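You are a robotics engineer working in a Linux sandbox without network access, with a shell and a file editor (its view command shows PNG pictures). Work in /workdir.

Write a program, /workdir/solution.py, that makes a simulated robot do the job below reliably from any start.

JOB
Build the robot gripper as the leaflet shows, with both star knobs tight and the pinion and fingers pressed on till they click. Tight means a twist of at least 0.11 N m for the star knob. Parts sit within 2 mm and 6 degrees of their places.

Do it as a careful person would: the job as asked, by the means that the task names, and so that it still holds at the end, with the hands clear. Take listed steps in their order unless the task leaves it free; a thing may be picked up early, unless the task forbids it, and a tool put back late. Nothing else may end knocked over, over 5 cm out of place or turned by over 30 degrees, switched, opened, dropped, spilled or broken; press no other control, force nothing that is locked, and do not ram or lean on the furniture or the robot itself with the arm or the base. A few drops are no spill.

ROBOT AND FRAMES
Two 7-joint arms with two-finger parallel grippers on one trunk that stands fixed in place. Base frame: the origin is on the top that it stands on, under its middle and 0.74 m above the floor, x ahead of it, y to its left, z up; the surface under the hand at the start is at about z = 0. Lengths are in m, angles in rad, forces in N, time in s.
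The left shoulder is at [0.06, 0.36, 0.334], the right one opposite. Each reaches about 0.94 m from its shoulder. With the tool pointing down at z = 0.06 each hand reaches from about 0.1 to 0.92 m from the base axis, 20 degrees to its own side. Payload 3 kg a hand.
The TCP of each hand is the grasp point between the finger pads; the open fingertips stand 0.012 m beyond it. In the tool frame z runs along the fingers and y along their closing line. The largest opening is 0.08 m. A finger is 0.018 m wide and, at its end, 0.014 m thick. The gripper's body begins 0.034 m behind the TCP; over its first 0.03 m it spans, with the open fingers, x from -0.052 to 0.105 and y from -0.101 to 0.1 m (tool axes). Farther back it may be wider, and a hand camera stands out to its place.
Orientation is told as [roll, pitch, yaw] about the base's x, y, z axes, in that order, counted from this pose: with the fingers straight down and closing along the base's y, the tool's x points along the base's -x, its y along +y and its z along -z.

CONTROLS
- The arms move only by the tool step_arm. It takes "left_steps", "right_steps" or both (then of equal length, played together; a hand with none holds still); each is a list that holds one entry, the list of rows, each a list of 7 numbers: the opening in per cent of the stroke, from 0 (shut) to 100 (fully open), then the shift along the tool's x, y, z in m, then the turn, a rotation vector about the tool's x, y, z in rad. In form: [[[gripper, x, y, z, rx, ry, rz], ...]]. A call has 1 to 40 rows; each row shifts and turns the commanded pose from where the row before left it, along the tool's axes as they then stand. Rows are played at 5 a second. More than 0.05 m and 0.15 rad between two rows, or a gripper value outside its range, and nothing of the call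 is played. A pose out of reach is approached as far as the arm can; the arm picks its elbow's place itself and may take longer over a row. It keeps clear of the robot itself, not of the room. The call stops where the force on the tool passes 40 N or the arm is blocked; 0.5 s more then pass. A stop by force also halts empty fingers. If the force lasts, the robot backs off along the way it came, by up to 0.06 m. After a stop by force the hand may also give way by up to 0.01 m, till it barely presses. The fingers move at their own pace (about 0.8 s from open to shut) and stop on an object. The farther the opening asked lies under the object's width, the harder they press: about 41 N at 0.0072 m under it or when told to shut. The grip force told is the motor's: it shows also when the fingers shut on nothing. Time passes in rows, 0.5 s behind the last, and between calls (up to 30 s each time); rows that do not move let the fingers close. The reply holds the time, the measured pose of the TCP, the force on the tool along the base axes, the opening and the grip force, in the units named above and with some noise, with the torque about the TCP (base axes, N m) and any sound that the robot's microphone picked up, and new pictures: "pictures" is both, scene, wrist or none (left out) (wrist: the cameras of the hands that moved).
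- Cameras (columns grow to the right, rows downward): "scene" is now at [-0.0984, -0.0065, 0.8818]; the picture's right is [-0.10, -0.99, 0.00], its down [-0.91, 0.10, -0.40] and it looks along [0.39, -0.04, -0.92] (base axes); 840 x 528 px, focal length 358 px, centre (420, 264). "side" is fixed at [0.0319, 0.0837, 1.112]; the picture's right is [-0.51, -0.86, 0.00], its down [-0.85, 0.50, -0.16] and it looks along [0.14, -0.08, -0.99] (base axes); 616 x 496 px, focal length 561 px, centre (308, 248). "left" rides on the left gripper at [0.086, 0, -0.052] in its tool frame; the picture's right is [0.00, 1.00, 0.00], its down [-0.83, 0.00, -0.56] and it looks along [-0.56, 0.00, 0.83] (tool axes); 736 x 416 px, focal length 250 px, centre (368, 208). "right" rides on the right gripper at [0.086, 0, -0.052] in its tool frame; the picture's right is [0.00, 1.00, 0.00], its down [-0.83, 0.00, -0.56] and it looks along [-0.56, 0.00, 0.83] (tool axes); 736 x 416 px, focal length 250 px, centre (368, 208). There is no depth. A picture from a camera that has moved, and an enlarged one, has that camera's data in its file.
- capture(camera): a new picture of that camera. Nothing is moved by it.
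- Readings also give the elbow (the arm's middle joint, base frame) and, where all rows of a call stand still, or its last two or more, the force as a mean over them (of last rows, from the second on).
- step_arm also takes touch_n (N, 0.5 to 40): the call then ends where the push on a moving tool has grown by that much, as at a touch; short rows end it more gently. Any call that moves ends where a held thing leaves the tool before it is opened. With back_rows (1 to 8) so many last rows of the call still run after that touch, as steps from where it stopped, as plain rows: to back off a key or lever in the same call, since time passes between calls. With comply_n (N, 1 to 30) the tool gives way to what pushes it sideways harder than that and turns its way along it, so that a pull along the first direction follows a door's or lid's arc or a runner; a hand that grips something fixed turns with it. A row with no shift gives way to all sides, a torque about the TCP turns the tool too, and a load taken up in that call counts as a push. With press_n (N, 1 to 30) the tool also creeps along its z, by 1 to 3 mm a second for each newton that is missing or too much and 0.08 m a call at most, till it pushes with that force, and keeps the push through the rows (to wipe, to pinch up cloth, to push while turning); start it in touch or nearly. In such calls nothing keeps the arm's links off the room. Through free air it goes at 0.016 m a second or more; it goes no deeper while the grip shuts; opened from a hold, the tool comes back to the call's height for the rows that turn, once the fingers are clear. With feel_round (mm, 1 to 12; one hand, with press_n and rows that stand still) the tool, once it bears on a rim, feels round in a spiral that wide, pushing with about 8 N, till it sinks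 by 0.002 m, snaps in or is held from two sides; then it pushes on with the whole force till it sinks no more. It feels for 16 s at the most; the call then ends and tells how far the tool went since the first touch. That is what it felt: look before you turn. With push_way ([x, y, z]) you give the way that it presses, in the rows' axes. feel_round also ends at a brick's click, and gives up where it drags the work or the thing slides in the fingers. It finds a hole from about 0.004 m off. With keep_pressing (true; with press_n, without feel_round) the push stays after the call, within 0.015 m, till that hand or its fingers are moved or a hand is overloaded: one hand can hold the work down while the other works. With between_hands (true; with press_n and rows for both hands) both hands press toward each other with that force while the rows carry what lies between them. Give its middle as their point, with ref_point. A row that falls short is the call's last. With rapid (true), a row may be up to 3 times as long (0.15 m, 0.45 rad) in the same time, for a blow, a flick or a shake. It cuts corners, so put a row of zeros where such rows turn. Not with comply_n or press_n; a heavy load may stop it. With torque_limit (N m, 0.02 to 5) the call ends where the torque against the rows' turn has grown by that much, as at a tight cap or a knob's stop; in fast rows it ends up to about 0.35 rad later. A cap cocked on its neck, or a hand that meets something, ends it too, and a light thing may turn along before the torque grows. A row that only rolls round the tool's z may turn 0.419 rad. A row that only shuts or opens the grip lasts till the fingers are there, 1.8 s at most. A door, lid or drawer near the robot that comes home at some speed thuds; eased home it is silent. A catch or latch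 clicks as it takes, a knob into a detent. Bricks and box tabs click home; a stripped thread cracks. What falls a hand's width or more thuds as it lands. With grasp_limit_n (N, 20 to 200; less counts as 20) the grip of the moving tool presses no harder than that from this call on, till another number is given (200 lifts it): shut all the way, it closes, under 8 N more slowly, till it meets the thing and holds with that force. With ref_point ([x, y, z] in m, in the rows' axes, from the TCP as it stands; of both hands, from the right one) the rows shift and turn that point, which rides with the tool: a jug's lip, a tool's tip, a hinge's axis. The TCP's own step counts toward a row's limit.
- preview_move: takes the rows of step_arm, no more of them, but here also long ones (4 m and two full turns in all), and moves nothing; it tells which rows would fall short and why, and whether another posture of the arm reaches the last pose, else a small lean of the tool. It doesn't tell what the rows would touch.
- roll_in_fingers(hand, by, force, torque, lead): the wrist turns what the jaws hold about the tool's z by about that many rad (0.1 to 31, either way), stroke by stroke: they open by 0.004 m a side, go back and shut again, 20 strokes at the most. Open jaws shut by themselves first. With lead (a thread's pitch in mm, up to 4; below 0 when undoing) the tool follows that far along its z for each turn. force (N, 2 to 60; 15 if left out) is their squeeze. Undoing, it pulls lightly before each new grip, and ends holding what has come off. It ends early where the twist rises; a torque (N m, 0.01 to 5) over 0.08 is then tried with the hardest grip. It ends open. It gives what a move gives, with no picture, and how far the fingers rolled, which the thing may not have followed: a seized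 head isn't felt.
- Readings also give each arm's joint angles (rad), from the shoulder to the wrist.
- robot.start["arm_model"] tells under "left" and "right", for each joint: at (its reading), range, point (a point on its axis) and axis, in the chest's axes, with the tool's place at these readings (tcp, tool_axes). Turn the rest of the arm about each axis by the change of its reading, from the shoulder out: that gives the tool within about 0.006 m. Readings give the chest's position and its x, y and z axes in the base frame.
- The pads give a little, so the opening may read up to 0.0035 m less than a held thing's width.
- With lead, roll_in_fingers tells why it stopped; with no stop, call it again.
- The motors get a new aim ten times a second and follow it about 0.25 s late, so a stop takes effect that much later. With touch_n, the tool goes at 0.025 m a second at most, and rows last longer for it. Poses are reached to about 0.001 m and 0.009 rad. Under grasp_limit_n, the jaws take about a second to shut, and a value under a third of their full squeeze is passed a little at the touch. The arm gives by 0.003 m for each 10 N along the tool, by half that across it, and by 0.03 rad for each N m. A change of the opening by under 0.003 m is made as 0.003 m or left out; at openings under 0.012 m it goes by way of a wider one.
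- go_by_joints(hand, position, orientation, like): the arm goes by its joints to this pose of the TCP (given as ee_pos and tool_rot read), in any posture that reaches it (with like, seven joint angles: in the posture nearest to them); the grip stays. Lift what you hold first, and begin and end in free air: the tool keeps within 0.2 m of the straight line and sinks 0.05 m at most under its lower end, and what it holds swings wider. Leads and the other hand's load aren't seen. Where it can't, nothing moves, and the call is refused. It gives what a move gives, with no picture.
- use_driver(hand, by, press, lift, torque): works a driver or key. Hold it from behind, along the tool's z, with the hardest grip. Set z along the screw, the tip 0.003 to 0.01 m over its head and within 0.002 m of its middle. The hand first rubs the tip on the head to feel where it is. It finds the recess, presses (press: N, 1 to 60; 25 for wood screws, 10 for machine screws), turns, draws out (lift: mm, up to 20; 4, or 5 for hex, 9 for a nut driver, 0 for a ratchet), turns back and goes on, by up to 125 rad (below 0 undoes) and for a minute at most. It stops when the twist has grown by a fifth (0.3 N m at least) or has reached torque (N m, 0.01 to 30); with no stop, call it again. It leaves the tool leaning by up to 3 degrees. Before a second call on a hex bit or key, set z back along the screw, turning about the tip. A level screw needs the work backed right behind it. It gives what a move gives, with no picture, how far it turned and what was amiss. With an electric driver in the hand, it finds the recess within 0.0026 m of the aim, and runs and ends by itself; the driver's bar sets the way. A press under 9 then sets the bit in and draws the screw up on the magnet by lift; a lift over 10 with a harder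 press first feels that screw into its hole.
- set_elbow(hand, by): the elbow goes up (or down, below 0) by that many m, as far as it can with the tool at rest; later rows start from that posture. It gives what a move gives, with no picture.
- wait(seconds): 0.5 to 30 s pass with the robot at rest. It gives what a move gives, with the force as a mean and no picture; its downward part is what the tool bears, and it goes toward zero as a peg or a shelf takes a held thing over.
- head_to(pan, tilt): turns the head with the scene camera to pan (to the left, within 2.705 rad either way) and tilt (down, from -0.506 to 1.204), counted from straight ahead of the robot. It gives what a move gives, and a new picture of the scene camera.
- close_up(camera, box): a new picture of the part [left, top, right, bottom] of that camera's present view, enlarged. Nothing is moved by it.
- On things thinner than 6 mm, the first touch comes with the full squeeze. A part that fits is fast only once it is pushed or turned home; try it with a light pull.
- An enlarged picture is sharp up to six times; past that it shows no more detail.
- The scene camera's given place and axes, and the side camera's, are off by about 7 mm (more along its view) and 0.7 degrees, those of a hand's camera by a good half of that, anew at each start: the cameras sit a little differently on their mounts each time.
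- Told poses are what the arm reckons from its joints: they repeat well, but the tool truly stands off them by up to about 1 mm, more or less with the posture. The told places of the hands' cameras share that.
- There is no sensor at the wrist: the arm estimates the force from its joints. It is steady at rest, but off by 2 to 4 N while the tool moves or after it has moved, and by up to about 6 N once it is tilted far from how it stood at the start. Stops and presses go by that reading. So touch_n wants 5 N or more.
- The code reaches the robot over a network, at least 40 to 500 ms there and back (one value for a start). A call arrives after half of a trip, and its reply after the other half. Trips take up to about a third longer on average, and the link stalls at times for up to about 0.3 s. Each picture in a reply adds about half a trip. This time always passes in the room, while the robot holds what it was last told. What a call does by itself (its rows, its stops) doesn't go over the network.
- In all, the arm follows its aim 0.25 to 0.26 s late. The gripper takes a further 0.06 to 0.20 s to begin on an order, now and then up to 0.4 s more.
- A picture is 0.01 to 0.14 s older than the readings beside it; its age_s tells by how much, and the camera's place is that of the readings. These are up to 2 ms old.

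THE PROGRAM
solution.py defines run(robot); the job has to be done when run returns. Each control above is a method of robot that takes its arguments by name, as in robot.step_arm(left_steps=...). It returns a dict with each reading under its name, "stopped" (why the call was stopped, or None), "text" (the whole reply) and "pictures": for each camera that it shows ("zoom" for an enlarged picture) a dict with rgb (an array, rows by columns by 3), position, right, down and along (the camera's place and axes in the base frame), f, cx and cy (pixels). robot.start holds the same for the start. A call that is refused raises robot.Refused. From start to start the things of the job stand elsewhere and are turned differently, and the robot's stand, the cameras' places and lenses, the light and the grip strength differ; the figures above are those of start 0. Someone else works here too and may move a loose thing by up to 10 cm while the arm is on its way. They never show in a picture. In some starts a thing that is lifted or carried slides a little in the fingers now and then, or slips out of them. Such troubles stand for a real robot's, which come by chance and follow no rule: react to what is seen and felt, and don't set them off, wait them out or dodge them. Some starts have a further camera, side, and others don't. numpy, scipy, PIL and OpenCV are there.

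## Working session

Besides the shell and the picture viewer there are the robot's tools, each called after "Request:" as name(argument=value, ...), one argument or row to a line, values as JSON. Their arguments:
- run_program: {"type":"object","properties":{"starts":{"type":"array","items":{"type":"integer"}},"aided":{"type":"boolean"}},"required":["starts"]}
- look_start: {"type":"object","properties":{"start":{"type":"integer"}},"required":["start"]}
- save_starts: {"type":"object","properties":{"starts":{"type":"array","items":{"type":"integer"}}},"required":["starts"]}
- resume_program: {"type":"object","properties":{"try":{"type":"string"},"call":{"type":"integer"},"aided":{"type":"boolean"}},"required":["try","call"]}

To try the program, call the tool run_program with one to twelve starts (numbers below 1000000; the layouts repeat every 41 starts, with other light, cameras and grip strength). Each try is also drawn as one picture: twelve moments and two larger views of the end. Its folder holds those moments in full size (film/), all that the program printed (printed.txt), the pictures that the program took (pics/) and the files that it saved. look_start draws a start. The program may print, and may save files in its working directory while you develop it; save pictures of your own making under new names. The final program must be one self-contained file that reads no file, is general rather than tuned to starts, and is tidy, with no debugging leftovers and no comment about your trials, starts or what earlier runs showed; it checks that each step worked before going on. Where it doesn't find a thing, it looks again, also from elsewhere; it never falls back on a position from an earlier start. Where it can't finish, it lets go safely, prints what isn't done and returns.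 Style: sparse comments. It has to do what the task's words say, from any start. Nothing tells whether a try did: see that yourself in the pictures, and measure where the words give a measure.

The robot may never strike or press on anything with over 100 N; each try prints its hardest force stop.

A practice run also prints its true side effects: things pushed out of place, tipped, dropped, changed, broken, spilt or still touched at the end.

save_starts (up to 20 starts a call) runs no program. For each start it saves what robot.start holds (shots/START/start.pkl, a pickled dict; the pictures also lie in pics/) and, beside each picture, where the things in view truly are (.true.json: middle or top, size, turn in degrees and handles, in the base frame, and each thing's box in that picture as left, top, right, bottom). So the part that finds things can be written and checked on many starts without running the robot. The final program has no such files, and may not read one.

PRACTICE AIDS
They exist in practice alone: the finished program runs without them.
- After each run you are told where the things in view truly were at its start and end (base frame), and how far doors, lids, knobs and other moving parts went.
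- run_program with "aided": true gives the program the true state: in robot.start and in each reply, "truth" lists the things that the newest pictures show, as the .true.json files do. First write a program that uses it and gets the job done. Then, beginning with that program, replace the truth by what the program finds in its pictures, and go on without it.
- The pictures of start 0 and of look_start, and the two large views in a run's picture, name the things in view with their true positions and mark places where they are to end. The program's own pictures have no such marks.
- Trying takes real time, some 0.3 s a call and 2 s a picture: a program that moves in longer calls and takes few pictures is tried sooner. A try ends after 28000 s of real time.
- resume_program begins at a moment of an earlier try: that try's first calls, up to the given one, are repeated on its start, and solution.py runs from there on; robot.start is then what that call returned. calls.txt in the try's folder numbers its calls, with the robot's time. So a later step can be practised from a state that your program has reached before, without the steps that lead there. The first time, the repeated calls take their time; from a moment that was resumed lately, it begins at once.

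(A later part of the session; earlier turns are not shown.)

```bash
cd /workdir && cat src/00_head.py src/80_build.py src/90_run.py
```

```text
"""Builds the robot gripper kit. Part frames and models are in mm, everything else in m."""
import itertools
import math
from collections import namedtuple
from functools import partial

import cv2
import numpy as np
from scipy.sparse.csgraph import dijkstra
from scipy.spatial import ConvexHull
from scipy.spatial.distance import cdist
from scipy.spatial.transform import Rotation

MM = 0.001
PI = math.pi
X, Y, Z = np.eye(3)
UP = Z
DOWN = np.diag([-1.0, 1.0, -1.0])
HANDS = ("left", "right")


# ---------------------------------------------------------------- poses

def pose(p=(0, 0, 0), R=None):
    T = np.eye(4)
    T[:3, 3] = p
    if R is not None:
        T[:3, :3] = R
    return T


def turn(v):
    return cv2.Rodrigues(np.array(v, float))[0]


def rotvec(R):
    return Rotation.from_matrix(R).as_rotvec()


def rz(a):
    return turn((0, 0, a))


def at(x=0.0, y=0.0, z=0.0, yaw=0.0):
    return pose(np.array([x, y, z]) * MM, rz(yaw))


def inv(T):
    return pose(-T[:3, :3].T @ T[:3, 3], T[:3, :3].T)


def put(T, P):
    return np.asarray(P) @ T[:3, :3].T + T[:3, 3]


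def nudge(T, d):
    """Shifts and turns T along its own axes."""
    return T @ pose(d[:3], turn(d[3:]))


def offset(A, B):
    """The nudge that takes A to B."""
    D = inv(A) @ B
    return np.r_[D[:3, 3], rotvec(D[:3, :3])]


def lifted(T, h):
    return pose(UP * h) @ T


def heading(T):
    return math.atan2(T[1, 0], T[0, 0])


def wrap(a, period=2 * PI):
    return (a + period / 2) % period - period / 2


def unit(v):
    return v / np.maximum(np.linalg.norm(v, axis=-1, keepdims=True), 1e-12)


def dist(a, b=0.0):
    return float(np.linalg.norm(np.asarray(a) - b))



# ---------------------------------------------------------------- building

PECKS = [(0, 0), (1.2, 0), (-1.2, 0), (0, 1.2), (0, -1.2), (2.4, 0), (-2.4, 0)]
CLICKING = ("pinion", "finger")
LEAD = 0.8 * MM / (2 * PI)


class Builder(Planner):
    def __init__(self, robot):
        super().__init__(robot)
        self.clicks, self.slides = 0, 0

    def find_body(self, near=None):
        if not self.loose("body"):
            self.search("body", near)
        found = max(self.loose("body"), key=lambda t: t.merit)
        self.body = self.body or found
        self.body.T, self.body.source = found.T, found.source
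        self.things = [t for t in self.things if t is not found] + [self.body]

    def prepare(self):
        """Finds the kit, and sees to it that the body stands where both hands can work on it."""
        if not self.body:
            self.survey()
            self.find_body()
        self.calibrate(min(self.arms, key=lambda arm: dist(FOOT[arm.hand], self.body.middle)))
        for _ in range(3):
            cost = self.site_cost(self.body.T)
            say("site", self.body.middle, round(heading(self.body.T), 2), cost)  #DEV
            if cost is not None:
                break
            self.move_body()
        for arm in self.arms:
            self.calibrate(arm)

    def see_body(self, arm):
        """Measures the body anew, and gives the picture; it has to be about where the hand was sent for."""
        before = self.body.T
        view = self.identify(arm, self.body)
        moved = offset(before, self.body.T)
        if dist(moved[:3]) > 0.02 or dist(moved[3:]) > 0.3:
            raise Trouble("the body has moved")
        return view

    def measure(self, view, n, ranges):
        """Where a picture shows the part of step n, in the body's frame, and how well."""
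        body, screens = self.body, view.screens
        kind, seat = body.members[n]
        view.screens = screens + [(SHAPES[k], body.T @ S) for m, (k, S) in enumerate(body.members) if m != n]
        T, quality = locate(view, SHAPES[kind], body.T @ seat, ranges, 2 * np.array(ranges))
        snap("member_" + kind, view, [(SHAPES[kind], T)])  #DEV
        note("  member", kind, round(quality, 2), mm(offset(body.T @ STEPS[n].seat, T)))  #DEV
        view.screens = screens
        return inv(body.T) @ T, quality

    def line_up(self, arm, n):
        """Brings a held part just over its seat, and gives the seat."""
        body, (kind, _, parent) = self.body, STEPS[n]
        way = self.way_in(n, body.T, arm, arm.grip)
        if not way:
            raise Trouble(f"the {arm.hand} hand can't get to the {kind}'s seat")
        self.engage(arm, way.q)
        steep, seat = self.see_body(arm), way.seat
        if parent:
            S, quality = self.measure(steep, parent, (0.003, 0.002, 0, 0, 0, 0))
            S = S if quality > 0.25 else body.members[parent][1]
            seat = pose((S - STEPS[parent].seat)[:3, 3] * [1, 1, 0]) @ seat
        if arm.settle(lifted(body.T @ seat, (FITS[kind].meets + 5) * MM) @ inv(arm.hold), 0.005, touch_n=12)["stopped"]:
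            raise Trouble(f"the {kind} met something over its seat")
        if self.has_slid(arm) and self.slides < 2:
            self.slides += 1
            raise Trouble(f"the {kind} slid in the jaws")
        if kind != "cover":
            low = arm.look(body.points(), 0.0)
            body.T, _ = triangulate(steep, low, body.shape, body.T, body.spin)
            snap("near_" + kind, low, [(body.shape, body.T)])  #DEV
        return seat

    def sink(self, arm, seat):
        """Lowers the held part into its seat; where it catches, tries again a little to the side."""
        kind = arm.load.kind
        fit, goal = FITS[kind], self.body.T @ seat @ inv(arm.hold)
        for x, y in PECKS:
            aim = goal @ at(x, y)
            arm.settle(lifted(aim, (fit.meets + 2) * MM))
            arm.glide(lifted(aim, fit.lowest * MM), np.clip(fit.meets / 16, 0.7, 1.5) * MM, touch_n=fit.touch)
            note("  in", kind, x, y, mm(offset(self.body.T @ seat, arm.T @ arm.hold)), arm.read("contact_force"))  #DEV
            if arm.T[2, 3] - goal[2, 3] < fit.inside * MM:
                return
        raise Trouble(f"the {kind} doesn't go in")

    def press(self, arm, kind):
        """Presses harder and harder till the part clicks, or once if it isn't one that does."""
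        for force in (14, 22, 30) if kind in CLICKING else (16,):
            arm.play([arm.aim] * 9, press_n=force)
            note("  press", kind, force, mm(arm.T[2, 3]), arm.read("contact_force"), arm.width)  #DEV
            if self.link.clicks > self.clicks:
                break

    def wind(self, arm, angle):
        """Turns a knob, bearing lightly on it."""
        arm.glide(lifted(arm.aim, -1.5 * MM))
        arm.roll(angle)

    def roll_range(self, arm, n):
        return self.space(arm, 0.027, self.used_by(n)).free_roll(arm.q)

    def mount(self, n):
        kind, self.clicks = STEPS[n].kind, self.link.clicks
        arm = self.fetch(n)
        seat = self.line_up(arm, n)
        self.sink(arm, seat)
        self.body.set_member(n, kind, lifted(seat, 4.5 * MM * (kind == "knob")))
        arm.load, self.slides = None, 0
        if kind == "knob":
            self.wind(arm, self.roll_range(arm, n)[1])
        elif kind in CLICKING + ("tip",):
            self.press(arm, kind)
        self.let_go(arm, 8 * MM)
        arm.rise(RISE)

    def inspect(self, n, limit):
        """Tells whether the part of step n lies less than limit over its seat, looking from elsewhere if need be."""
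        body, (kind, seat, _) = self.body, STEPS[n]
        P, seen = put(body.T @ seat, SHAPES[kind].middle), False
        spin = {"spacer": 0, "knob": PI / 6, "pinion": 0.1}.get(kind, 0.03)
        near = [arm for arm in self.arms if dist(arm.T[:3, 3], P + UP * RISE) < 0.06]
        for arm in itertools.chain(near, self.hover(P, 0.1, 2)):
            S, quality = self.measure(self.identify(arm, body), n, (0.002, 0.002, 0.005, 0, 0, spin))
            seen |= quality > 0.25
            if quality > 0.25 and S[2, 3] - seat[2, 3] < limit and dist(S[:2, 3], seat[:2, 3]) < 3 * MM:
                if kind == "knob":
                    body.set_member(n, kind, pose((*seat[:2, 3], S[2, 3]), S[:3, :3]))
                return True
        if not seen and n == len(body.members) - 1:
            body.drop_member()
            raise Lost(f"the {kind} isn't in its seat", kind, P * [1, 1, 0])
        return False

    def go_over(self, n, grips):
        """Brings an empty hand over a seat, and gives its way and its picture of the body."""
        ways = self.ways_in(n, self.body.T, grips)
        if not ways:
            self.move_body()
            raise Trouble(f"no hand got to the {STEPS[n].kind}")
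        way = min(ways, key=lambda way: way.cost)
        way.arm.jaws(0.027)
        self.engage(way.arm, way.q)
        return way, self.see_body(way.arm)

    def thumb(self, n):
        """Presses a part home with the shut fingertips."""
        kind = STEPS[n].kind
        (_, arm, grip, seat, _), _ = self.go_over(n, THUMBS[kind])
        arm.shut(0.0)
        goal = self.body.T @ pose(self.body.members[n][1][:3, 3], seat[:3, :3]) @ grip.T
        if not arm.glide(lifted(goal, FITS[kind].inside * MM + 0.004), 0.005, touch_n=12)["stopped"]:
            arm.glide(lifted(goal, -4 * MM), 0.001, touch_n=8)
            self.press(arm, kind)
            if kind in CLICKING and self.link.clicks == self.clicks:
                arm.glide(lifted(arm.T, -0.016), 0.0015, touch_n=39)
        arm.rise(RISE)
        arm.jaws(0.04)

    def fit(self, n):
        """Does step n, or what is left of it, and checks it."""
        kind = STEPS[n].kind
        if len(self.body.members) == n:
            self.mount(n)
        limit = {"knob": 8, "pinion": 4}.get(kind, 2.2) * MM

        def home():
            return self.inspect(n, limit) and (kind not in CLICKING or self.link.clicks > self.clicks)

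        if not home():
            if kind in THUMBS:
                self.thumb(n)
            if kind not in THUMBS or not home():
                raise Trouble(f"the {kind} doesn't go home")

    def follow(self, arm, n, turns=(0,)):
        """Measures the body, which may have turned about a knob by one of these angles, and gives the picture."""
        body, seat = self.body, STEPS[n].seat
        view, shape = arm.look(body.points(), 0.0), merged([(body.shape, inv(seat))])
        T, quality = max((locate(view, shape, body.T @ seat @ at(yaw=-a), (0.002, 0.002, 0, 0, 0, 0.06),
                                 (0.003, 0.003, 0, 0, 0, 0.1), keep=1) for a in turns), key=lambda f: f[1])
        snap("follow", view, [(shape, T)])  #DEV
        note("  follow", round(quality, 2), mm(offset(body.T @ seat, T)), "tcp", mm(offset(T, arm.T)[:3]), "q7", round(arm.q[6], 2), arm.read("contact_force"), arm.read("ft_torque"), arm.width, [(t["centre"][2], t["yaw"]) for t in _S["truth"] if t["name"] in ("star knob", "gripper body") and t["centre"][2] > 0.02])  #DEV
        if quality < 0.15:
            raise Trouble("the body was lost from sight")
        body.T = T @ inv(seat)
        return view

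    def clinch(self, arm, n, angle):
        """Turns a knob bit by bit, and tells whether it came tight.

        Pressed on the table this hard, the body turns along only at well over the twist that is asked for."""
        start = heading(self.body.T)
        arm.play([arm.aim] * 6, press_n=20)
        for _ in range(min(int(angle / 0.25), 9)):
            arm.roll(0.25, 0.13, press_n=20)
            self.follow(arm, n, (0, 0.12, 0.24))
            if wrap(start - heading(self.body.T)) > 0.08:
                return True
        return False

    def stroke(self, arm, n, axis):
        """Takes a new grip on the knob under the hand and turns it; tells whether it is tight."""
        seat = STEPS[n].seat
        self.body.set_member(n, "knob", self.measure(self.follow(arm, n), n, (0, 0, 0.003, 0, 0, PI / 6))[0])
        knob = self.body.T @ self.body.members[n][1]
        height = self.body.members[n][1][2, 3] - seat[2, 3]
        back, forth = self.roll_range(arm, n)
        back += (heading(arm.aim) - heading(knob) - back) % (PI / 3)
        arm.roll(back)
        goal = pose(axis + UP * (max(height, 0) + 18 * MM), rz(heading(arm.aim) + PI) @ DOWN)
        if arm.settle(goal, 0.005, touch_n=15)["stopped"] or not arm.shut(0.02):
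            raise Trouble("the jaws don't get round the knob")
        loose, tight = (height - 0.7 * MM) / LEAD, False
        if loose > 1:
            self.wind(arm, min(loose, forth - back))
        else:
            tight = self.clinch(arm, n, forth - back)
        arm.aim = arm.T
        arm.jaws(0.027)
        arm.glide(pose(axis + UP * 35 * MM, arm.aim[:3, :3]))
        return tight

    def tighten(self, n):
        body, (way, steep) = self.body, self.go_over(n, FITS["knob"].grips)
        arm = way.arm
        if arm.glide(lifted(body.T @ way.seat @ way.grip.T, 18 * MM), 0.005, touch_n=12)["stopped"]:
            raise Trouble("something is in the way over the knob")
        body.T, _ = triangulate(steep, arm.look(body.points(), 0.0), body.shape, body.T, body.spin)
        axis = (body.T @ way.seat)[:3, 3]
        tight = any(self.stroke(arm, n, axis) for _ in range(24))
        arm.rise(RISE - 0.015)
        if not tight or not self.inspect(n, 1.5 * MM):
            raise Trouble("the knob doesn't come down tight on the cover")


# ---------------------------------------------------------------- the whole job

MISHAPS = (Trouble, ValueError, ArithmeticError, IndexError, cv2.error)


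class Job(Builder):
    def back_off(self):
        """Opens the jaws that carry nothing, and lifts the hands out of the work."""
        for arm in self.arms:
            arm.aim = arm.T
            if not arm.load and arm.opening == 0:
                arm.jaws(arm.width + 0.008)
            load = filling(arm.load.boxes(arm.hold) if arm.load else [])
            if arm.T[2, 3] < 0.2 and self.space(arm, arm.width, load=load).tool_room(arm.T) < 0.02:
                arm.rise(RISE)

    def recover(self, trouble):
        place = getattr(trouble, "place", None)
        self.back_off()
        if self.body and self.body not in self.things + [arm.load for arm in self.arms]:
            self.find_body(place)
        elif place is not None:
            self.search(trouble.kind, place)
        elif self.body:
            self.glance(min(self.arms, key=lambda arm: arm.T[2, 3]), clutter=True)
        for arm in self.arms:
            if arm.load:
                self.put_aside(arm)

    def persist(self, step, attempts=8):
        """Tries a step till it works, and gives the last trouble if it never does."""
        trouble = None
        for _ in range(attempts):
            try:
                if trouble:
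                    self.recover(trouble)
                step()
                return None
            except MISHAPS as mishap:
                trouble = mishap
                dump(self, "trouble")  #DEV
                say("TROUBLE", repr(mishap), "" if isinstance(mishap, Trouble) else __import__("traceback").format_exc())  #DEV
        return trouble

    def withdraw(self):
        """Leaves both hands empty and away from the work."""
        self.back_off()
        for arm in self.arms:
            if arm.load:
                self.put_aside(arm)
        for arm in sorted(self.arms, key=lambda arm: -arm.T[2, 3]):
            self.park(arm)

    def set_down_here(self):
        for arm in self.arms:
            if arm.load:
                arm.glide(lifted(arm.T, -arm.T[2, 3]), 0.004, touch_n=8)
                self.let_go(arm, 0.012)
                arm.rise(RISE)

    def tasks(self):
        found = [("finding the kit", self.prepare)]
        for n, step in enumerate(STEPS[1:], 1):
            found.append((f"fitting a {step.kind}", partial(self.fit, n)))
            if step.kind == "knob":
                found.append(("tightening a knob", partial(self.tighten, n)))
        return found


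def run(robot):
    job = Job(robot)
    tasks = job.tasks()
    tasks = resumed(job, tasks)  #DEV
    for k, (name, step) in enumerate(tasks):
        checkpoint(job, name, len(tasks) - k)  #DEV
        trouble = job.persist(step)
        if trouble:
            print(f"Stopped, since {trouble}. Not done: {', '.join(name for name, _ in tasks[k:])}.")
            break
    else:
        print("The gripper is built.")
    if job.persist(job.withdraw, 2):
        job.persist(job.set_down_here, 1)
        print("The arms could not be parked.")
```

```bash
cd /workdir && cat src/15_parts.py src/30_kin.py src/40_space.py src/50_arm.py
```

```text
def body_shape():
    s = Shape(1.5).add(block(-74, 74, -28, 28, 1.3, 30, r=7))
    s.add(block(-30.3, 10.3, -10.3, 10.3, 3.6, 30, -1.2), hole=True)
    s.add(block(-48.4, -38.9, -10.3, 10.3, 30, 35, 1.2)).add(block(21.9, 48.4, -10.3, 10.3, 30, 35, 1.2))
    for F in (at(), at(yaw=PI)):
        s.add(block(-52, 52, 24.27, 28, 30, 37, 1.2), frame=F).add(block(48.3, 52, -24.3, 24.3, 30, 37, 1.2), frame=F)
        s.add(lathe(64, 0, [(2.5, 30), (2.5, 58.5), (1.5, 60)], 16), frame=F, mute=(1, 2))
    return s.done()


def servo_shape():
    s = Shape().add(block(-20, 20, -10, 10, 0.6, 33.1, 0.6, 1.5)).add(block(-27, 27, -9, 9, 26, 28, r=2.2))
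    s.add(lathe(10, 0, [(6.1, 33), (6.1, 33.9)]), mute=(0,))
    s.add(lathe(10, 0, [(3, 34), (3, 40), (2.12, 40.9)], 24), mute=(0,))
    s.add(block(-20.1, 20.1, -10.1, 10.1, 11.6, 24.7, r=1.5), solid=False, ribs=False)
    for x, y in itertools.product((-24.05, 24.05), (-5, 5)):
        s.add(lathe(x, y, [(1.92, 28), (1.92, 28.05)], 16), solid=False, mute=(0,), ribs=False)
    return s.done()


def pinion_shape():
    def tooth(root, waist, tip, z):
        half = np.array([[13.3, tip, z], [11.65, waist, z], [10.1, root, z]])
        return np.vstack([half, half[::-1] * [1, -1, 1]])

    s = Shape().add(lathe(0, 0, [(10.1, 0), (10.1, 8)]), mute=(0,), ribs=False)
    s.add(lathe(0, 0, [(3.06, 0), (3.06, 8)]), hole=True, mute=(0,), ribs=False)
    for k in range(16):
        s.add([tooth(1.19, 1.14, 0.35, 0), tooth(1.19, 1.14, 0.35, 6.4), tooth(0.39, 0.39, 0.15, 8)],
              frame=at(yaw=k * PI / 8), mute=(1,))
    return s.done()


def rack_shape():
    def tooth(root, tip, z):
        return np.array([[tip, 8.25, z], [-tip, 8.25, z], [-root, 5.1, z], [root, 5.1, z]])

    s = Shape().add(block(-36, 36, -5.1, 5.1, 0.5, 17)).add(block(24, 36, -3.5, 3.5, 17, 23.9))
    s.add(block(25.5, 34.5, -3.5, 3.5, 23.9, 35.9, 1.1))
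    for k in range(14):
        s.add([tooth(1.9, 0.44, 0.5), tooth(1.9, 0.44, 15.6), tooth(0.66, 0.1, 17.2)],
              frame=at((k - 6.5) * 1.5 * PI), mute=(1,))
    return s.done()


def spacer_shape():
    s = Shape().add(lathe(0, 0, [(6, 0.45), (6, 17.7), (5.7, 18)], 48), mute=(1,))
    return s.add(lathe(0, 0, [(2.85, 0), (2.85, 17.16), (3.69, 18)]), hole=True, mute=(0,), ribs=False).done()


def cover_shape():
    s = Shape(1.5).add(block(-74, 74, -28, 28, 0.05, 5, r=7))
    for F in (at(), at(yaw=PI)):
        s.add(lathe(64, 0, [(2.84, 0), (2.84, 4.2), (3.65, 5)], 24), hole=True, ribs=False, mute=(0,), frame=F)
        s.add(block(10.5, 49.6, -23, -15.1, 0, 5, -0.84), hole=True, mute=(0,), frame=F)
    return s.done()


def knob_shape():
    def star(valley, flank, spread, peak, z):
        a = (np.arange(6)[:, None] * PI / 3 + [-PI / 6, -spread, 0, spread]).ravel()
        r = np.tile([valley, flank, peak, flank], 6)
        return np.c_[r * np.cos(a), r * np.sin(a), z + 0 * a]

    s = Shape().add([star(8.48, 9.23, 0.315, 10.49, 4.2), star(8.48, 9.23, 0.315, 10.49, 12.4),
                     star(8.3, 9.43, 0.258, 9.83, 13)], solid=False, mute=(1,))
    s.add(lathe(0, 0, [(8.2, 4.2), (8.2, 12.95)], 12), mute=(0, 1), ribs=False)
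    s.add(lathe(0, 0, [(6, 0), (6, 4.2)], 12), mute=(0, 1), ribs=False)
    return s.add(lathe(0, 0, [(2.8, 0), (2.8, 12.43), (3.37, 13)]), hole=True, mute=(0,), ribs=False).done()


def finger_shape():
    s = Shape().add(block(-8.5, 8.5, -8, 26.5, 0, 16, 0.8)).add(block(-4, 4, -7, 7, 16, 56, 1.4))
    socket = pose((0, 19 * MM, 0), turn((0, PI, 0)))
    return s.add(block(-4.62, 4.62, -3.63, 3.63, -12, 0, -1.04), hole=True, frame=socket).done()


def tip_shape():
    s = Shape().add(block(-7.33, 7.33, -10.3, 10.3, 0, 28, 1.45, 2.6))
    return s.add(block(-4.2, 4.2, -7.2, 7.2, -24, 0, -1.0), hole=True, frame=pose(R=turn((0, PI, 0)))).done()


SHAPES = {"body": body_shape(), "servo": servo_shape(), "pinion": pinion_shape(), "rack": rack_shape(),
          "spacer": spacer_shape(), "cover": cover_shape(), "knob": knob_shape(), "finger": finger_shape(),
          "tip": tip_shape()}

JAW = (Shape(3).add([rect(-9.3, 9.3, 0.2, 16, -4.5), rect(-9.3, 9.3, 0.2, 14.5, 12.3)])
       .add([rect(-10, 10, 10, 29, -40), rect(-10, 10, 14, 28, -20), rect(-9.3, 9.3, 8, 16, -4.5)]).done())
BULK = {"body": [(-74, 74, -28, 28, 0, 37), (61.5, 66.5, -2.5, 2.5, 37, 60), (-66.5, -61.5, -2.5, 2.5, 37, 60)],
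        "servo": [(-27, 27, -10, 10, 0, 34), (7, 13, -3, 3, 34, 41)],
        "pinion": [(-12.5, 12.5, -12.5, 12.5, 0, 8)],
        "rack": [(-36, 36, -5.1, 8.3, 0, 17), (24, 36, -3.5, 3.5, 17, 36)],
        "spacer": [(-6, 6, -6, 6, 0, 18)],
        "cover": [(-74, 74, -28, 28, 0, 5)],
        "knob": [(-10, 10, -10, 10, 0, 13)],
        "finger": [(-8.5, 8.5, -8, 26.5, 0, 16), (-4, 4, -7, 7, 16, 56)],
        "tip": [(-7.4, 7.4, -10.3, 10.3, 0, 28)]}
SPINS = {"pinion": 16, "spacer": 16, "knob": 6, "tip": 2, "cover": 2}
SIDES = {"servo": (Y, -Y, X, -X, -Z), "pinion": (X + Y / 5, -Z), "rack": (Y, -Y, -Z), "spacer": (X,), "knob": (Y, -Z),
         "finger": (X, -X, Y, -Y), "tip": (X, Y, -Z)}


def grounded(shape, T, height=0.0):
    """T, raised or lowered till the shape's lowest corner is at that height."""
    return lifted(T, height - put(T, shape.corners)[:, 2].min())


def rests(kind):
    """The poses in which a part can lie on the table, upright first."""
    shape, bulk = SHAPES[kind], np.array(BULK[kind]).reshape(-1, 3, 2) * MM
    centre = np.average(bulk.mean(2), 0, np.diff(bulk).prod((1, 2)))
    hull = planes(shape.corners)
    feet = centre - (hull[:, :3] @ centre + hull[:, 3])[:, None] * hull[:, :3]
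    stable = hull[(feet @ hull[:, :3].T + hull[:, 3]).max(1) < 1e-6]
    found = [at(z=12), at()] if kind == "cover" else [at()]
    for side in SIDES.get(kind, ()):
        *down, height = stable[(stable[:, :3] @ side).argmin()]
        found.append(pose(-height * UP, Rotation.align_vectors([-UP], [down])[0].as_matrix()))
    return found


RESTS = {kind: rests(kind) for kind in SHAPES}

# ---------------------------------------------------------------- the arms

DH = [(0, 0.334, 0), (0, 0, -PI / 2), (0, 0.316, PI / 2), (0.0825, 0, PI / 2),
      (-0.0825, 0.384, -PI / 2), (0, 0, PI / 2), (0.088, 0, PI / 2)]
FLANGE = {"left": at(z=207.2, yaw=-3 * PI / 4), "right": at(z=207.2, yaw=3 * PI / 4)}
FOOT = {"left": np.array([0.06, 0.36, 0.0]), "right": np.array([0.06, -0.36, 0.0])}
SIGN = {"left": np.array([-1, 1, -1, -1, -1, -1, -1]), "right": np.array([1, 1, 1, -1, 1, -1, 1])}
ZERO = {"left": np.array([0, 0, 0, 0, 0, PI, -PI / 4]), "right": np.array([0, 0, 0, 0, 0, PI, PI / 4])}
LOW = np.array([-2.862, -1.728, -2.862, -3.037, -2.862, 0.018, -2.862])
HIGH = np.array([2.862, 1.728, 2.862, -0.105, 2.862, 3.717, 2.862])
FULL_STROKE = 5.5


def joint_frame(k, q):
    a, d, alpha = DH[k]
    c, s, ca, sa = np.cos(q), np.sin(q), math.cos(alpha), math.sin(alpha)
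    T = np.zeros(np.shape(q) + (4, 4))
    T[..., 0, 0], T[..., 0, 1], T[..., 0, 3] = c, -s, a
    T[..., 1, 0], T[..., 1, 1], T[..., 1, 2], T[..., 1, 3] = s * ca, c * ca, -sa, -sa * d
    T[..., 2, 0], T[..., 2, 1], T[..., 2, 2], T[..., 2, 3] = s * sa, c * sa, ca, ca * d
    T[..., 3, 3] = 1
    return T


def chain(hand, Q):
    """The frames of links 1 to 7 and of the tool, for postures Q."""
    frames = [pose(FOOT[hand])]
    for k in range(7):
        frames.append(frames[-1] @ joint_frame(k, np.asarray(Q)[..., k]))
    return frames[1:] + [frames[-1] @ FLANGE[hand]]


def postures(hand, T, q7=np.linspace(-2.8, 2.8, 113), margin=0.03):
    """All postures that reach the tool pose T, one family member for each angle of the last joint."""
    T6 = T @ inv(FLANGE[hand]) @ np.linalg.inv(joint_frame(6, q7))
    w = T6[:, :3, 3] - FOOT[hand] - [0, 0, DH[0][1]]
    upper, fore = math.hypot(0.316, 0.0825), math.hypot(0.384, 0.0825)
    with np.errstate(invalid="ignore"):
        q4 = np.arccos((upper ** 2 + fore ** 2 - (w ** 2).sum(1)) / (2 * upper * fore))
        q4 -= PI + math.atan2(0.0825, 0.316) + math.atan2(0.0825, 0.384)
        # The shoulder as seen from links 5 and 6.
        sx = 0.0825 - 0.0825 * np.cos(q4) - 0.316 * np.sin(q4)
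        sz = -0.384 - 0.316 * np.cos(q4) + 0.0825 * np.sin(q4)
        v = -np.einsum("nji,nj->ni", T6[:, :3, :3], w)
        q5 = np.arcsin(v[:, 2] / sx)
    found = []
    for a5 in (q5, wrap(PI - q5)):
        q6 = (np.arctan2(sz, sx * np.cos(a5)) - np.arctan2(v[:, 1], v[:, 0]) + 1) % (2 * PI) - 1
        R3 = (T6[:, :3, :3] @ np.swapaxes(joint_frame(3, q4) @ joint_frame(4, a5) @ joint_frame(5, q6), 1, 2)[:, :3, :3])
        for s in (1, -1):
            q1 = np.arctan2(s * R3[:, 1, 2], s * R3[:, 0, 2])
            q3 = np.arctan2(s * R3[:, 2, 1], -s * R3[:, 2, 0])
            found.append(np.c_[q1, s * np.arccos(np.clip(R3[:, 2, 2], -1, 1)), q3, q4, a5, q6, q7])
    Q = np.vstack(found)
    return Q[((Q > LOW + margin) & (Q < HIGH - margin)).all(1)]


def apart(hand, a, b):
    """How far the joints stand apart in two postures, at the most."""
    return np.linalg.norm((np.array(chain(hand, a)) - chain(hand, b))[:, :3, 3], axis=1).max()


def nearest(hand, T, q):
    """The posture for T that is most like q, in a list that is empty if there is none."""
    family = postures(hand, T)
    return list(family[np.argsort(np.linalg.norm(family - q, axis=1))[:1]])



# ---------------------------------------------------------------- keeping clear

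def box(T, x0, x1, y0, y1, z0, z1):
    """A box in the frame T, as its own frame and half its size."""
    low, high = np.array([x0, y0, z0]) * MM, np.array([x1, y1, z1]) * MM
    return T @ pose((low + high) / 2), (high - low) / 2


def filling(boxes):
    """Balls that cover these boxes."""
    balls = []
    for T, half in boxes:
        r = max(half.min(), 5 * MM)
        axes = [np.linspace(-1, 1, math.ceil(1.5 * max(h - r, 0) / r) + 1) * max(h - r, 0) for h in half]
        balls += [(*put(T, p), 1.2 * r) for p in itertools.product(*axes)]
    return np.array(balls).reshape(-1, 4)


def clearance(boxes, P):
    """The distance from the points P to the nearest box."""
    return np.min([np.linalg.norm(np.maximum(np.abs(put(inv(T), P)) - half, 0), axis=-1) for T, half in boxes], 0)


def ball_gap(A, B):
    d = (A[..., :3] ** 2).sum(-1)[..., None] + (B[..., :3] ** 2).sum(-1)[..., None, :]
    d -= 2 * A[..., :3] @ np.swapaxes(B[..., :3], -1, -2)
    return (np.sqrt(np.maximum(d, 0)) - A[..., 3:] - B[..., None, :, 3]).min((-1, -2))


def strain(hand, Q):
    """How awkward the postures Q are."""
    slack = np.minimum(Q - LOW, HIGH - Q)
    return (0.25 * Q[..., 2] ** 2 + 0.2 * Q[..., 4] ** 2 + 0.1 * Q[..., 0] ** 2 + 0.01 * Q[..., 6] ** 2
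            + (np.maximum(0.35 - slack, 0) ** 2).sum(-1) * 8 + np.maximum(Q[..., 3] + 0.9, 0) ** 2 * 6)


def tightness(room):
    return 2 * max(1 - room / 0.015, 0) ** 2


class Space:
    """The room around one arm whose tool fills the given balls."""

    def __init__(self, hand, tool, boxes, balls):
        self.hand, self.tool, self.balls = hand, tool, balls
        frames = np.array([inv(T) for T, _ in boxes])
        self.axes, self.origin = frames[:, :3, :3].reshape(-1, 3), frames[:, :3, 3].ravel()
        self.half = np.concatenate([half for _, half in boxes])
        self.base = carried(pose(FOOT[hand]), BASE_BALLS)

    def gap(self, B):
        q = (np.abs(B[..., :3] @ self.axes.T + self.origin) - self.half).reshape(B.shape[:-1] + (-1, 3))
        gap = (np.sqrt((np.maximum(q, 0) ** 2).sum(-1).min(-1)) - B[..., 3]).min(-1)
        floor = (B[..., 2] - B[..., 3]).min(-1) + 0.5 * MM
        return np.where(floor < 0, floor, np.minimum(gap, ball_gap(B, self.balls)))

    def tool_room(self, poses):
        B = carried(np.asarray(poses), self.tool)
        return np.minimum(self.gap(B), ball_gap(B, self.base) - 10 * MM)

    def arm_room(self, Q):
        links = arm_balls(self.hand, Q, self.tool)
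        wrist = np.concatenate(links[4:], -2)
        column = np.concatenate([np.broadcast_to(self.base, Q.shape[:-1] + self.base.shape), links[0], links[1]], -2)
        own = np.minimum(ball_gap(wrist, column) - 10 * MM, ball_gap(links[7], links[4][..., :5, :]))
        return np.minimum(own, self.gap(np.concatenate(links[1:7], -2) + [0, 0, 0, 10 * MM]))

    def room(self, Q):
        return np.minimum(self.arm_room(Q), self.tool_room(chain(self.hand, Q)[7]))

    def stance(self, poses):
        """The cost and first posture of the best way to pass through these tool poses, or None."""
        families = [postures(self.hand, T, margin=0.05) for T in poses]
        if not all(len(f) for f in families):
            return None
        order = np.argsort(strain(self.hand, families[-1]))
        for some in (order[:12], order[12::3]):
            steps = [families[-1][some]]
            cost = np.zeros(len(some))
            for family in families[-2::-1]:
                d = np.linalg.norm(steps[-1][:, None] - family, axis=2)
                cost += np.where(d.min(1) < 0.8, 0, np.inf)
                steps.append(family[d.argmin(1)])
            Q = np.array(steps)
            if len(some):
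                room = self.arm_room(Q).min(0)
                cost += strain(self.hand, Q).max(0) + np.where(room > 0, np.maximum(1 - room / 0.03, 0) ** 2, np.inf)
                if cost.min() < np.inf:
                    return float(cost.min()), Q[-1, cost.argmin()]
        return None

    def lane(self, T, back):
        """The cost and first posture of a straight move that ends at T and begins that far back, or None."""
        path = [pose(back * k) @ T for k in np.linspace(1, 0, 6)]
        room = self.tool_room(path).min()
        stance = room > MM and self.stance([path[0], path[-1]])
        return (stance[0] + tightness(room), stance[1]) if stance else None

    def free_roll(self, q):
        """How far the hand can roll back and forth about its own axis."""
        rolls = np.linspace(-6, 6, 121)
        Q = q + rolls[:, None] * np.eye(7)[6]
        blocked = rolls[(np.abs(Q[:, 6]) > FULL_STROKE / 2) | (self.room(Q) < 6 * MM)]
        return min(blocked[blocked < 0].max() + 0.1, 0), max(blocked[blocked > 0].min() - 0.1, 0)

    def hubs(self, ends):
        """Postures to pass by: spread over the table with the tool down, and around both ends."""
        rng = np.random.default_rng(0)
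        folds = [(-0.75, -2.75), (-0.3, -2.5), (0.1, -2.3), (-0.45, -2.15), (0.15, -1.8), (-0.9, -2.4)]
        nodes = [(q1, q2, 0, q4, 0, q2 - q4, q7) for q1 in np.arange(-2, 2.1, 0.5) for q2, q4 in folds
                 for q7 in (ends[0][6], ends[1][6], (ends[0][6] + ends[1][6]) / 2)]
        for q in ends:
            T = chain(self.hand, q)[7]
            for shift in [(0, 0, 0.05), (0, 0, 0.12), (0, 0, 0.22), (0.1, 0, 0.05), (-0.1, 0, 0.1), (0.15, 0, 0.15)]:
                nodes += nearest(self.hand, pose(shift) @ T, q)
            nodes += list(q + rng.normal(0, 0.25, (25, 7)))
        Q = np.clip(nodes, LOW + 0.05, HIGH - 0.05)
        return Q[(self.room(Q) > 0.02) & (chain(self.hand, Q)[7][:, 2, 3] > 0.1)]

    def route(self, q0, q1):
        """Postures to go by from q0 to q1 with room to spare, or None."""
        room = np.minimum(self.room(np.array([q0, q1])) - MM, 0.015)

        def passable(a, b):
            Q = np.linspace(a, b, 3 + int(np.abs(a - b) @ [30, 30, 25, 25, 15, 12, 8]))
            near = [np.linalg.norm(Q - q, axis=1) for q in (q0, q1)]
            need = np.minimum(0.015, np.minimum(room[0] + 0.03 * near[0], room[1] + 0.03 * near[1]))
            height = chain(self.hand, Q)[7][:, 2, 3]
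            return (height.min() > min(height[0], height[-1], 0.1) - 0.02
                    and all((self.room(Q[k::4]) > need[k::4]).all() for k in (2, 0, 1, 3) if k < len(Q)))

        if passable(q0, q1):
            return [q1]
        nodes = np.vstack([q0, q1, self.hubs((q0, q1))])
        places = chain(self.hand, nodes)[7][:, :3, 3]
        cost = 0.3 + cdist(nodes * [1, 1, 1, 1, 0.6, 0.6, 0.3], nodes * [1, 1, 1, 1, 0.6, 0.6, 0.3]) + 2 * cdist(places, places)
        cost[0, 1] = cost[1, 0] = np.inf
        known = set()
        for _ in range(700):
            before = dijkstra(cost, indices=1, return_predecessors=True)[1]
            if before[0] < 0:
                break
            path = [0]
            while path[-1] != 1:
                path.append(before[path[-1]])
            for a, b in zip(path, path[1:]):
                if (a, b) not in known and not passable(nodes[a], nodes[b]):
                    cost[a, b] = cost[b, a] = np.inf
                    break
                known.add((a, b))
            else:
                return list(nodes[path[1:]])
        return None


# ---------------------------------------------------------------- driving an arm

CAMERA = pose((0.0864, 0, -0.052), turn((0, -0.597, 0)) @ rz(PI / 2))


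class Trouble(Exception):
    """A step did not go as it should."""


class Lost(Trouble):
    """A part is not where it should be; it was last near that place."""

    def __init__(self, message, kind, place):
        super().__init__(message)
        self.kind, self.place = kind, place


class Link:
    """The robot and its latest readings."""

    def __init__(self, robot):
        self.robot, self.now, self.clicks = robot, robot.start, 0

    def call(self, control, **arguments):
        try:
            reply = getattr(self.robot, control)(**arguments)
        except self.robot.Refused as refusal:
            note("REFUSED", control, str(refusal))  #DEV
            raise Trouble(f"{control} was refused ({refusal})") from None
        if "left_ee_pos" in reply:
            self.now = reply
        heard = [line for line in reply["text"].splitlines() if line.startswith("heard")]
        self.clicks += any("snap" in line or "click" in line for line in heard)
        trace(control, arguments, reply)  #DEV
        return reply

    def zoom(self, camera, corner, size):
        return self.call("close_up", camera=camera, box=[*corner.tolist(), *(corner + size).tolist()])["pictures"]["zoom"]


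class Arm:
    def __init__(self, link, hand):
        self.link, self.hand = link, hand
        self.opening, self.mount, self.calibrated = self.width, np.zeros(6), False
        self.load, self.hold, self.grip, self.gripped, self.aim = None, None, None, 0.0, self.T
        self.lens = View(link.now["pictures"].get(hand) or link.call("capture", camera=hand)["pictures"][hand])
        self.gaps = []

    def read(self, name):
        return np.array(self.link.now[f"{self.hand}_{name}"], float)

    @property
    def T(self):
        return pose(self.read("ee_pos"), Rotation.from_euler("xyz", self.read("tool_rot")).as_matrix() @ DOWN)

    @property
    def q(self):
        return SIGN[self.hand] * self.read("joint angles") + ZERO[self.hand]

    @property
    def width(self):
        return float(self.read("grip_width"))

    def mind_load(self, reply):
        if self.load and self.opening == 0 and ("left the tool" in (reply["stopped"] or "") or self.width < self.gripped / 2):
            kind, self.load = self.load.kind, None
            raise Lost(f"the {kind} slipped out of the {self.hand} hand", kind, self.T[:3, 3] * [1, 1, 0])
        return reply

    def play(self, poses, **options):
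        """Plays one row for each of these poses, and keeps track of the commanded pose."""
        for k in range(0, len(poses), 40):
            path = [self.aim] + poses[k:k + 40]
            rows = [[min(self.opening / 0.08, 1) * 100, *offset(a, b).tolist()] for a, b in zip(path, path[1:])]
            reply = self.link.call("step_arm", **{f"{self.hand}_steps": [rows]}, **options)
            self.aim = self.T if reply["stopped"] or "press_n" in options else path[-1]
            note("   rows", len(rows), "miss", np.round(offset(path[-1], self.T) * 1000, 1), "F", self.read("contact_force"), "w", self.width)  #DEV
            if self.mind_load(reply)["stopped"]:
                break
        return reply

    def line(self, A, B, pace):
        d = offset(A, B)
        n = max(1, math.ceil(max(dist(d[:3]) / pace, dist(d[3:]) / min(5 * pace, 0.14))))
        return [nudge(A, d * k / n) for k in range(1, n + 1)]

    def glide(self, T, pace=0.025, **options):
        """A straight move, at that pace in m a row."""
        return self.play(self.line(self.aim, T, pace), **options)

    def settle(self, T, pace=0.015, **options):
        """A straight move whose last row is large enough to get past the arm's dead band."""
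        near = nudge(lifted(T, 1.5 * MM), (0, 0, 0, 0, 0, 0.012))
        return self.play(self.line(self.aim, near, pace) + [near, T], **options)

    def jaws(self, opening):
        self.opening = opening = min(opening, 0.08)
        for _ in range(4):
            if abs(self.width - opening) < 3 * MM:
                return
            self.play([self.aim] * 2)
        raise Trouble(f"the {self.hand} jaws don't open")

    def shut(self, width):
        """Shuts the jaws, and tells whether they hold something of that width."""
        self.opening, before = 0.0, 1.0
        for _ in range(3):
            self.play([self.aim] * 2)
            if self.width < width + 2.5 * MM or self.width > before - MM:
                break
            before = self.width
        self.gripped = self.width
        return -3.6 * MM < self.width - width < 2.5 * MM

    def roll(self, angle, pace=0.4, **options):
        """Turns the hand about its own axis, clockwise as seen from behind."""
        angles = np.linspace(0, angle, 2 + int(abs(angle) / pace))[1:]
        if self.play([self.aim @ at(yaw=a) for a in angles], **options)["stopped"]:
            raise Trouble(f"the {self.hand} hand was stopped as it turned")

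    def rise(self, height):
        self.aim = self.T
        self.glide(lifted(self.aim, height))

    def swing(self, q):
        T = chain(self.hand, q)[7]
        try:
            reply = self.link.call("go_by_joints", hand=self.hand, position=T[:3, 3].tolist(),
                                   orientation=Rotation.from_matrix(T[:3, :3] @ DOWN).as_euler("xyz").tolist(),
                                   like=((q - ZERO[self.hand]) * SIGN[self.hand]).tolist())
        except Trouble:
            note("   by rows", np.round(self.q, 2), np.round(q, 2))  #DEV
            path = [self.aim, *chain(self.hand, np.linspace(self.q, q, 11)[1:])[7]]
            return self.play([S for A, B in zip(path, path[1:]) for S in self.line(A, B, 0.025)])
        self.aim = self.T if reply["stopped"] else T
        note("   swing", self.hand, np.round(q, 2), "miss", np.round(np.abs(self.q - q).max(), 3), np.round(dist(self.T[:3, 3], T[:3, 3]) * 1000, 1), reply["stopped"] or "")  #DEV
        return self.mind_load(reply)

    def screens(self, T):
        """The jaws and what they hold, with the tool at T."""
        jaws = [(JAW, T @ pose(R=rz(a)) @ pose((0, self.width / 2, 0))) for a in (0, PI)]
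        return jaws + ([(self.load.shape, T @ self.hold)] if self.load else [])

    def view(self, picture):
        """The told places of camera and tool disagree by a constant, which is taken out here."""
        self.gaps.append(picture["position"] - (self.T @ CAMERA)[:3, 3])
        view = View(dict(picture, position=picture["position"] - np.median(self.gaps, 0)), self.mount)
        view.tool = view.told @ inv(CAMERA)
        view.screens = self.screens(view.tool)
        return view

    def wide(self):
        return self.view(self.link.call("capture", camera=self.hand)["pictures"][self.hand])

    def look(self, points, margin=0.004):
        """An enlarged picture of these points."""
        lens = self.lens
        lens.told = self.T @ CAMERA
        lens.remount(self.mount)
        uv = np.clip(lens.project(points), 0, lens.size)
        extent = uv.max(0) - uv.min(0) + 2 * margin * lens.scale(np.mean(points, 0))
        size = np.round(lens.size * np.clip((extent / lens.size).max(), 1 / 6, 1)).astype(int)
        corner = np.clip((uv.max(0) + uv.min(0) - size) / 2, 0, lens.size - size).astype(int)
        return self.view(self.link.zoom(self.hand, corner, size))
```

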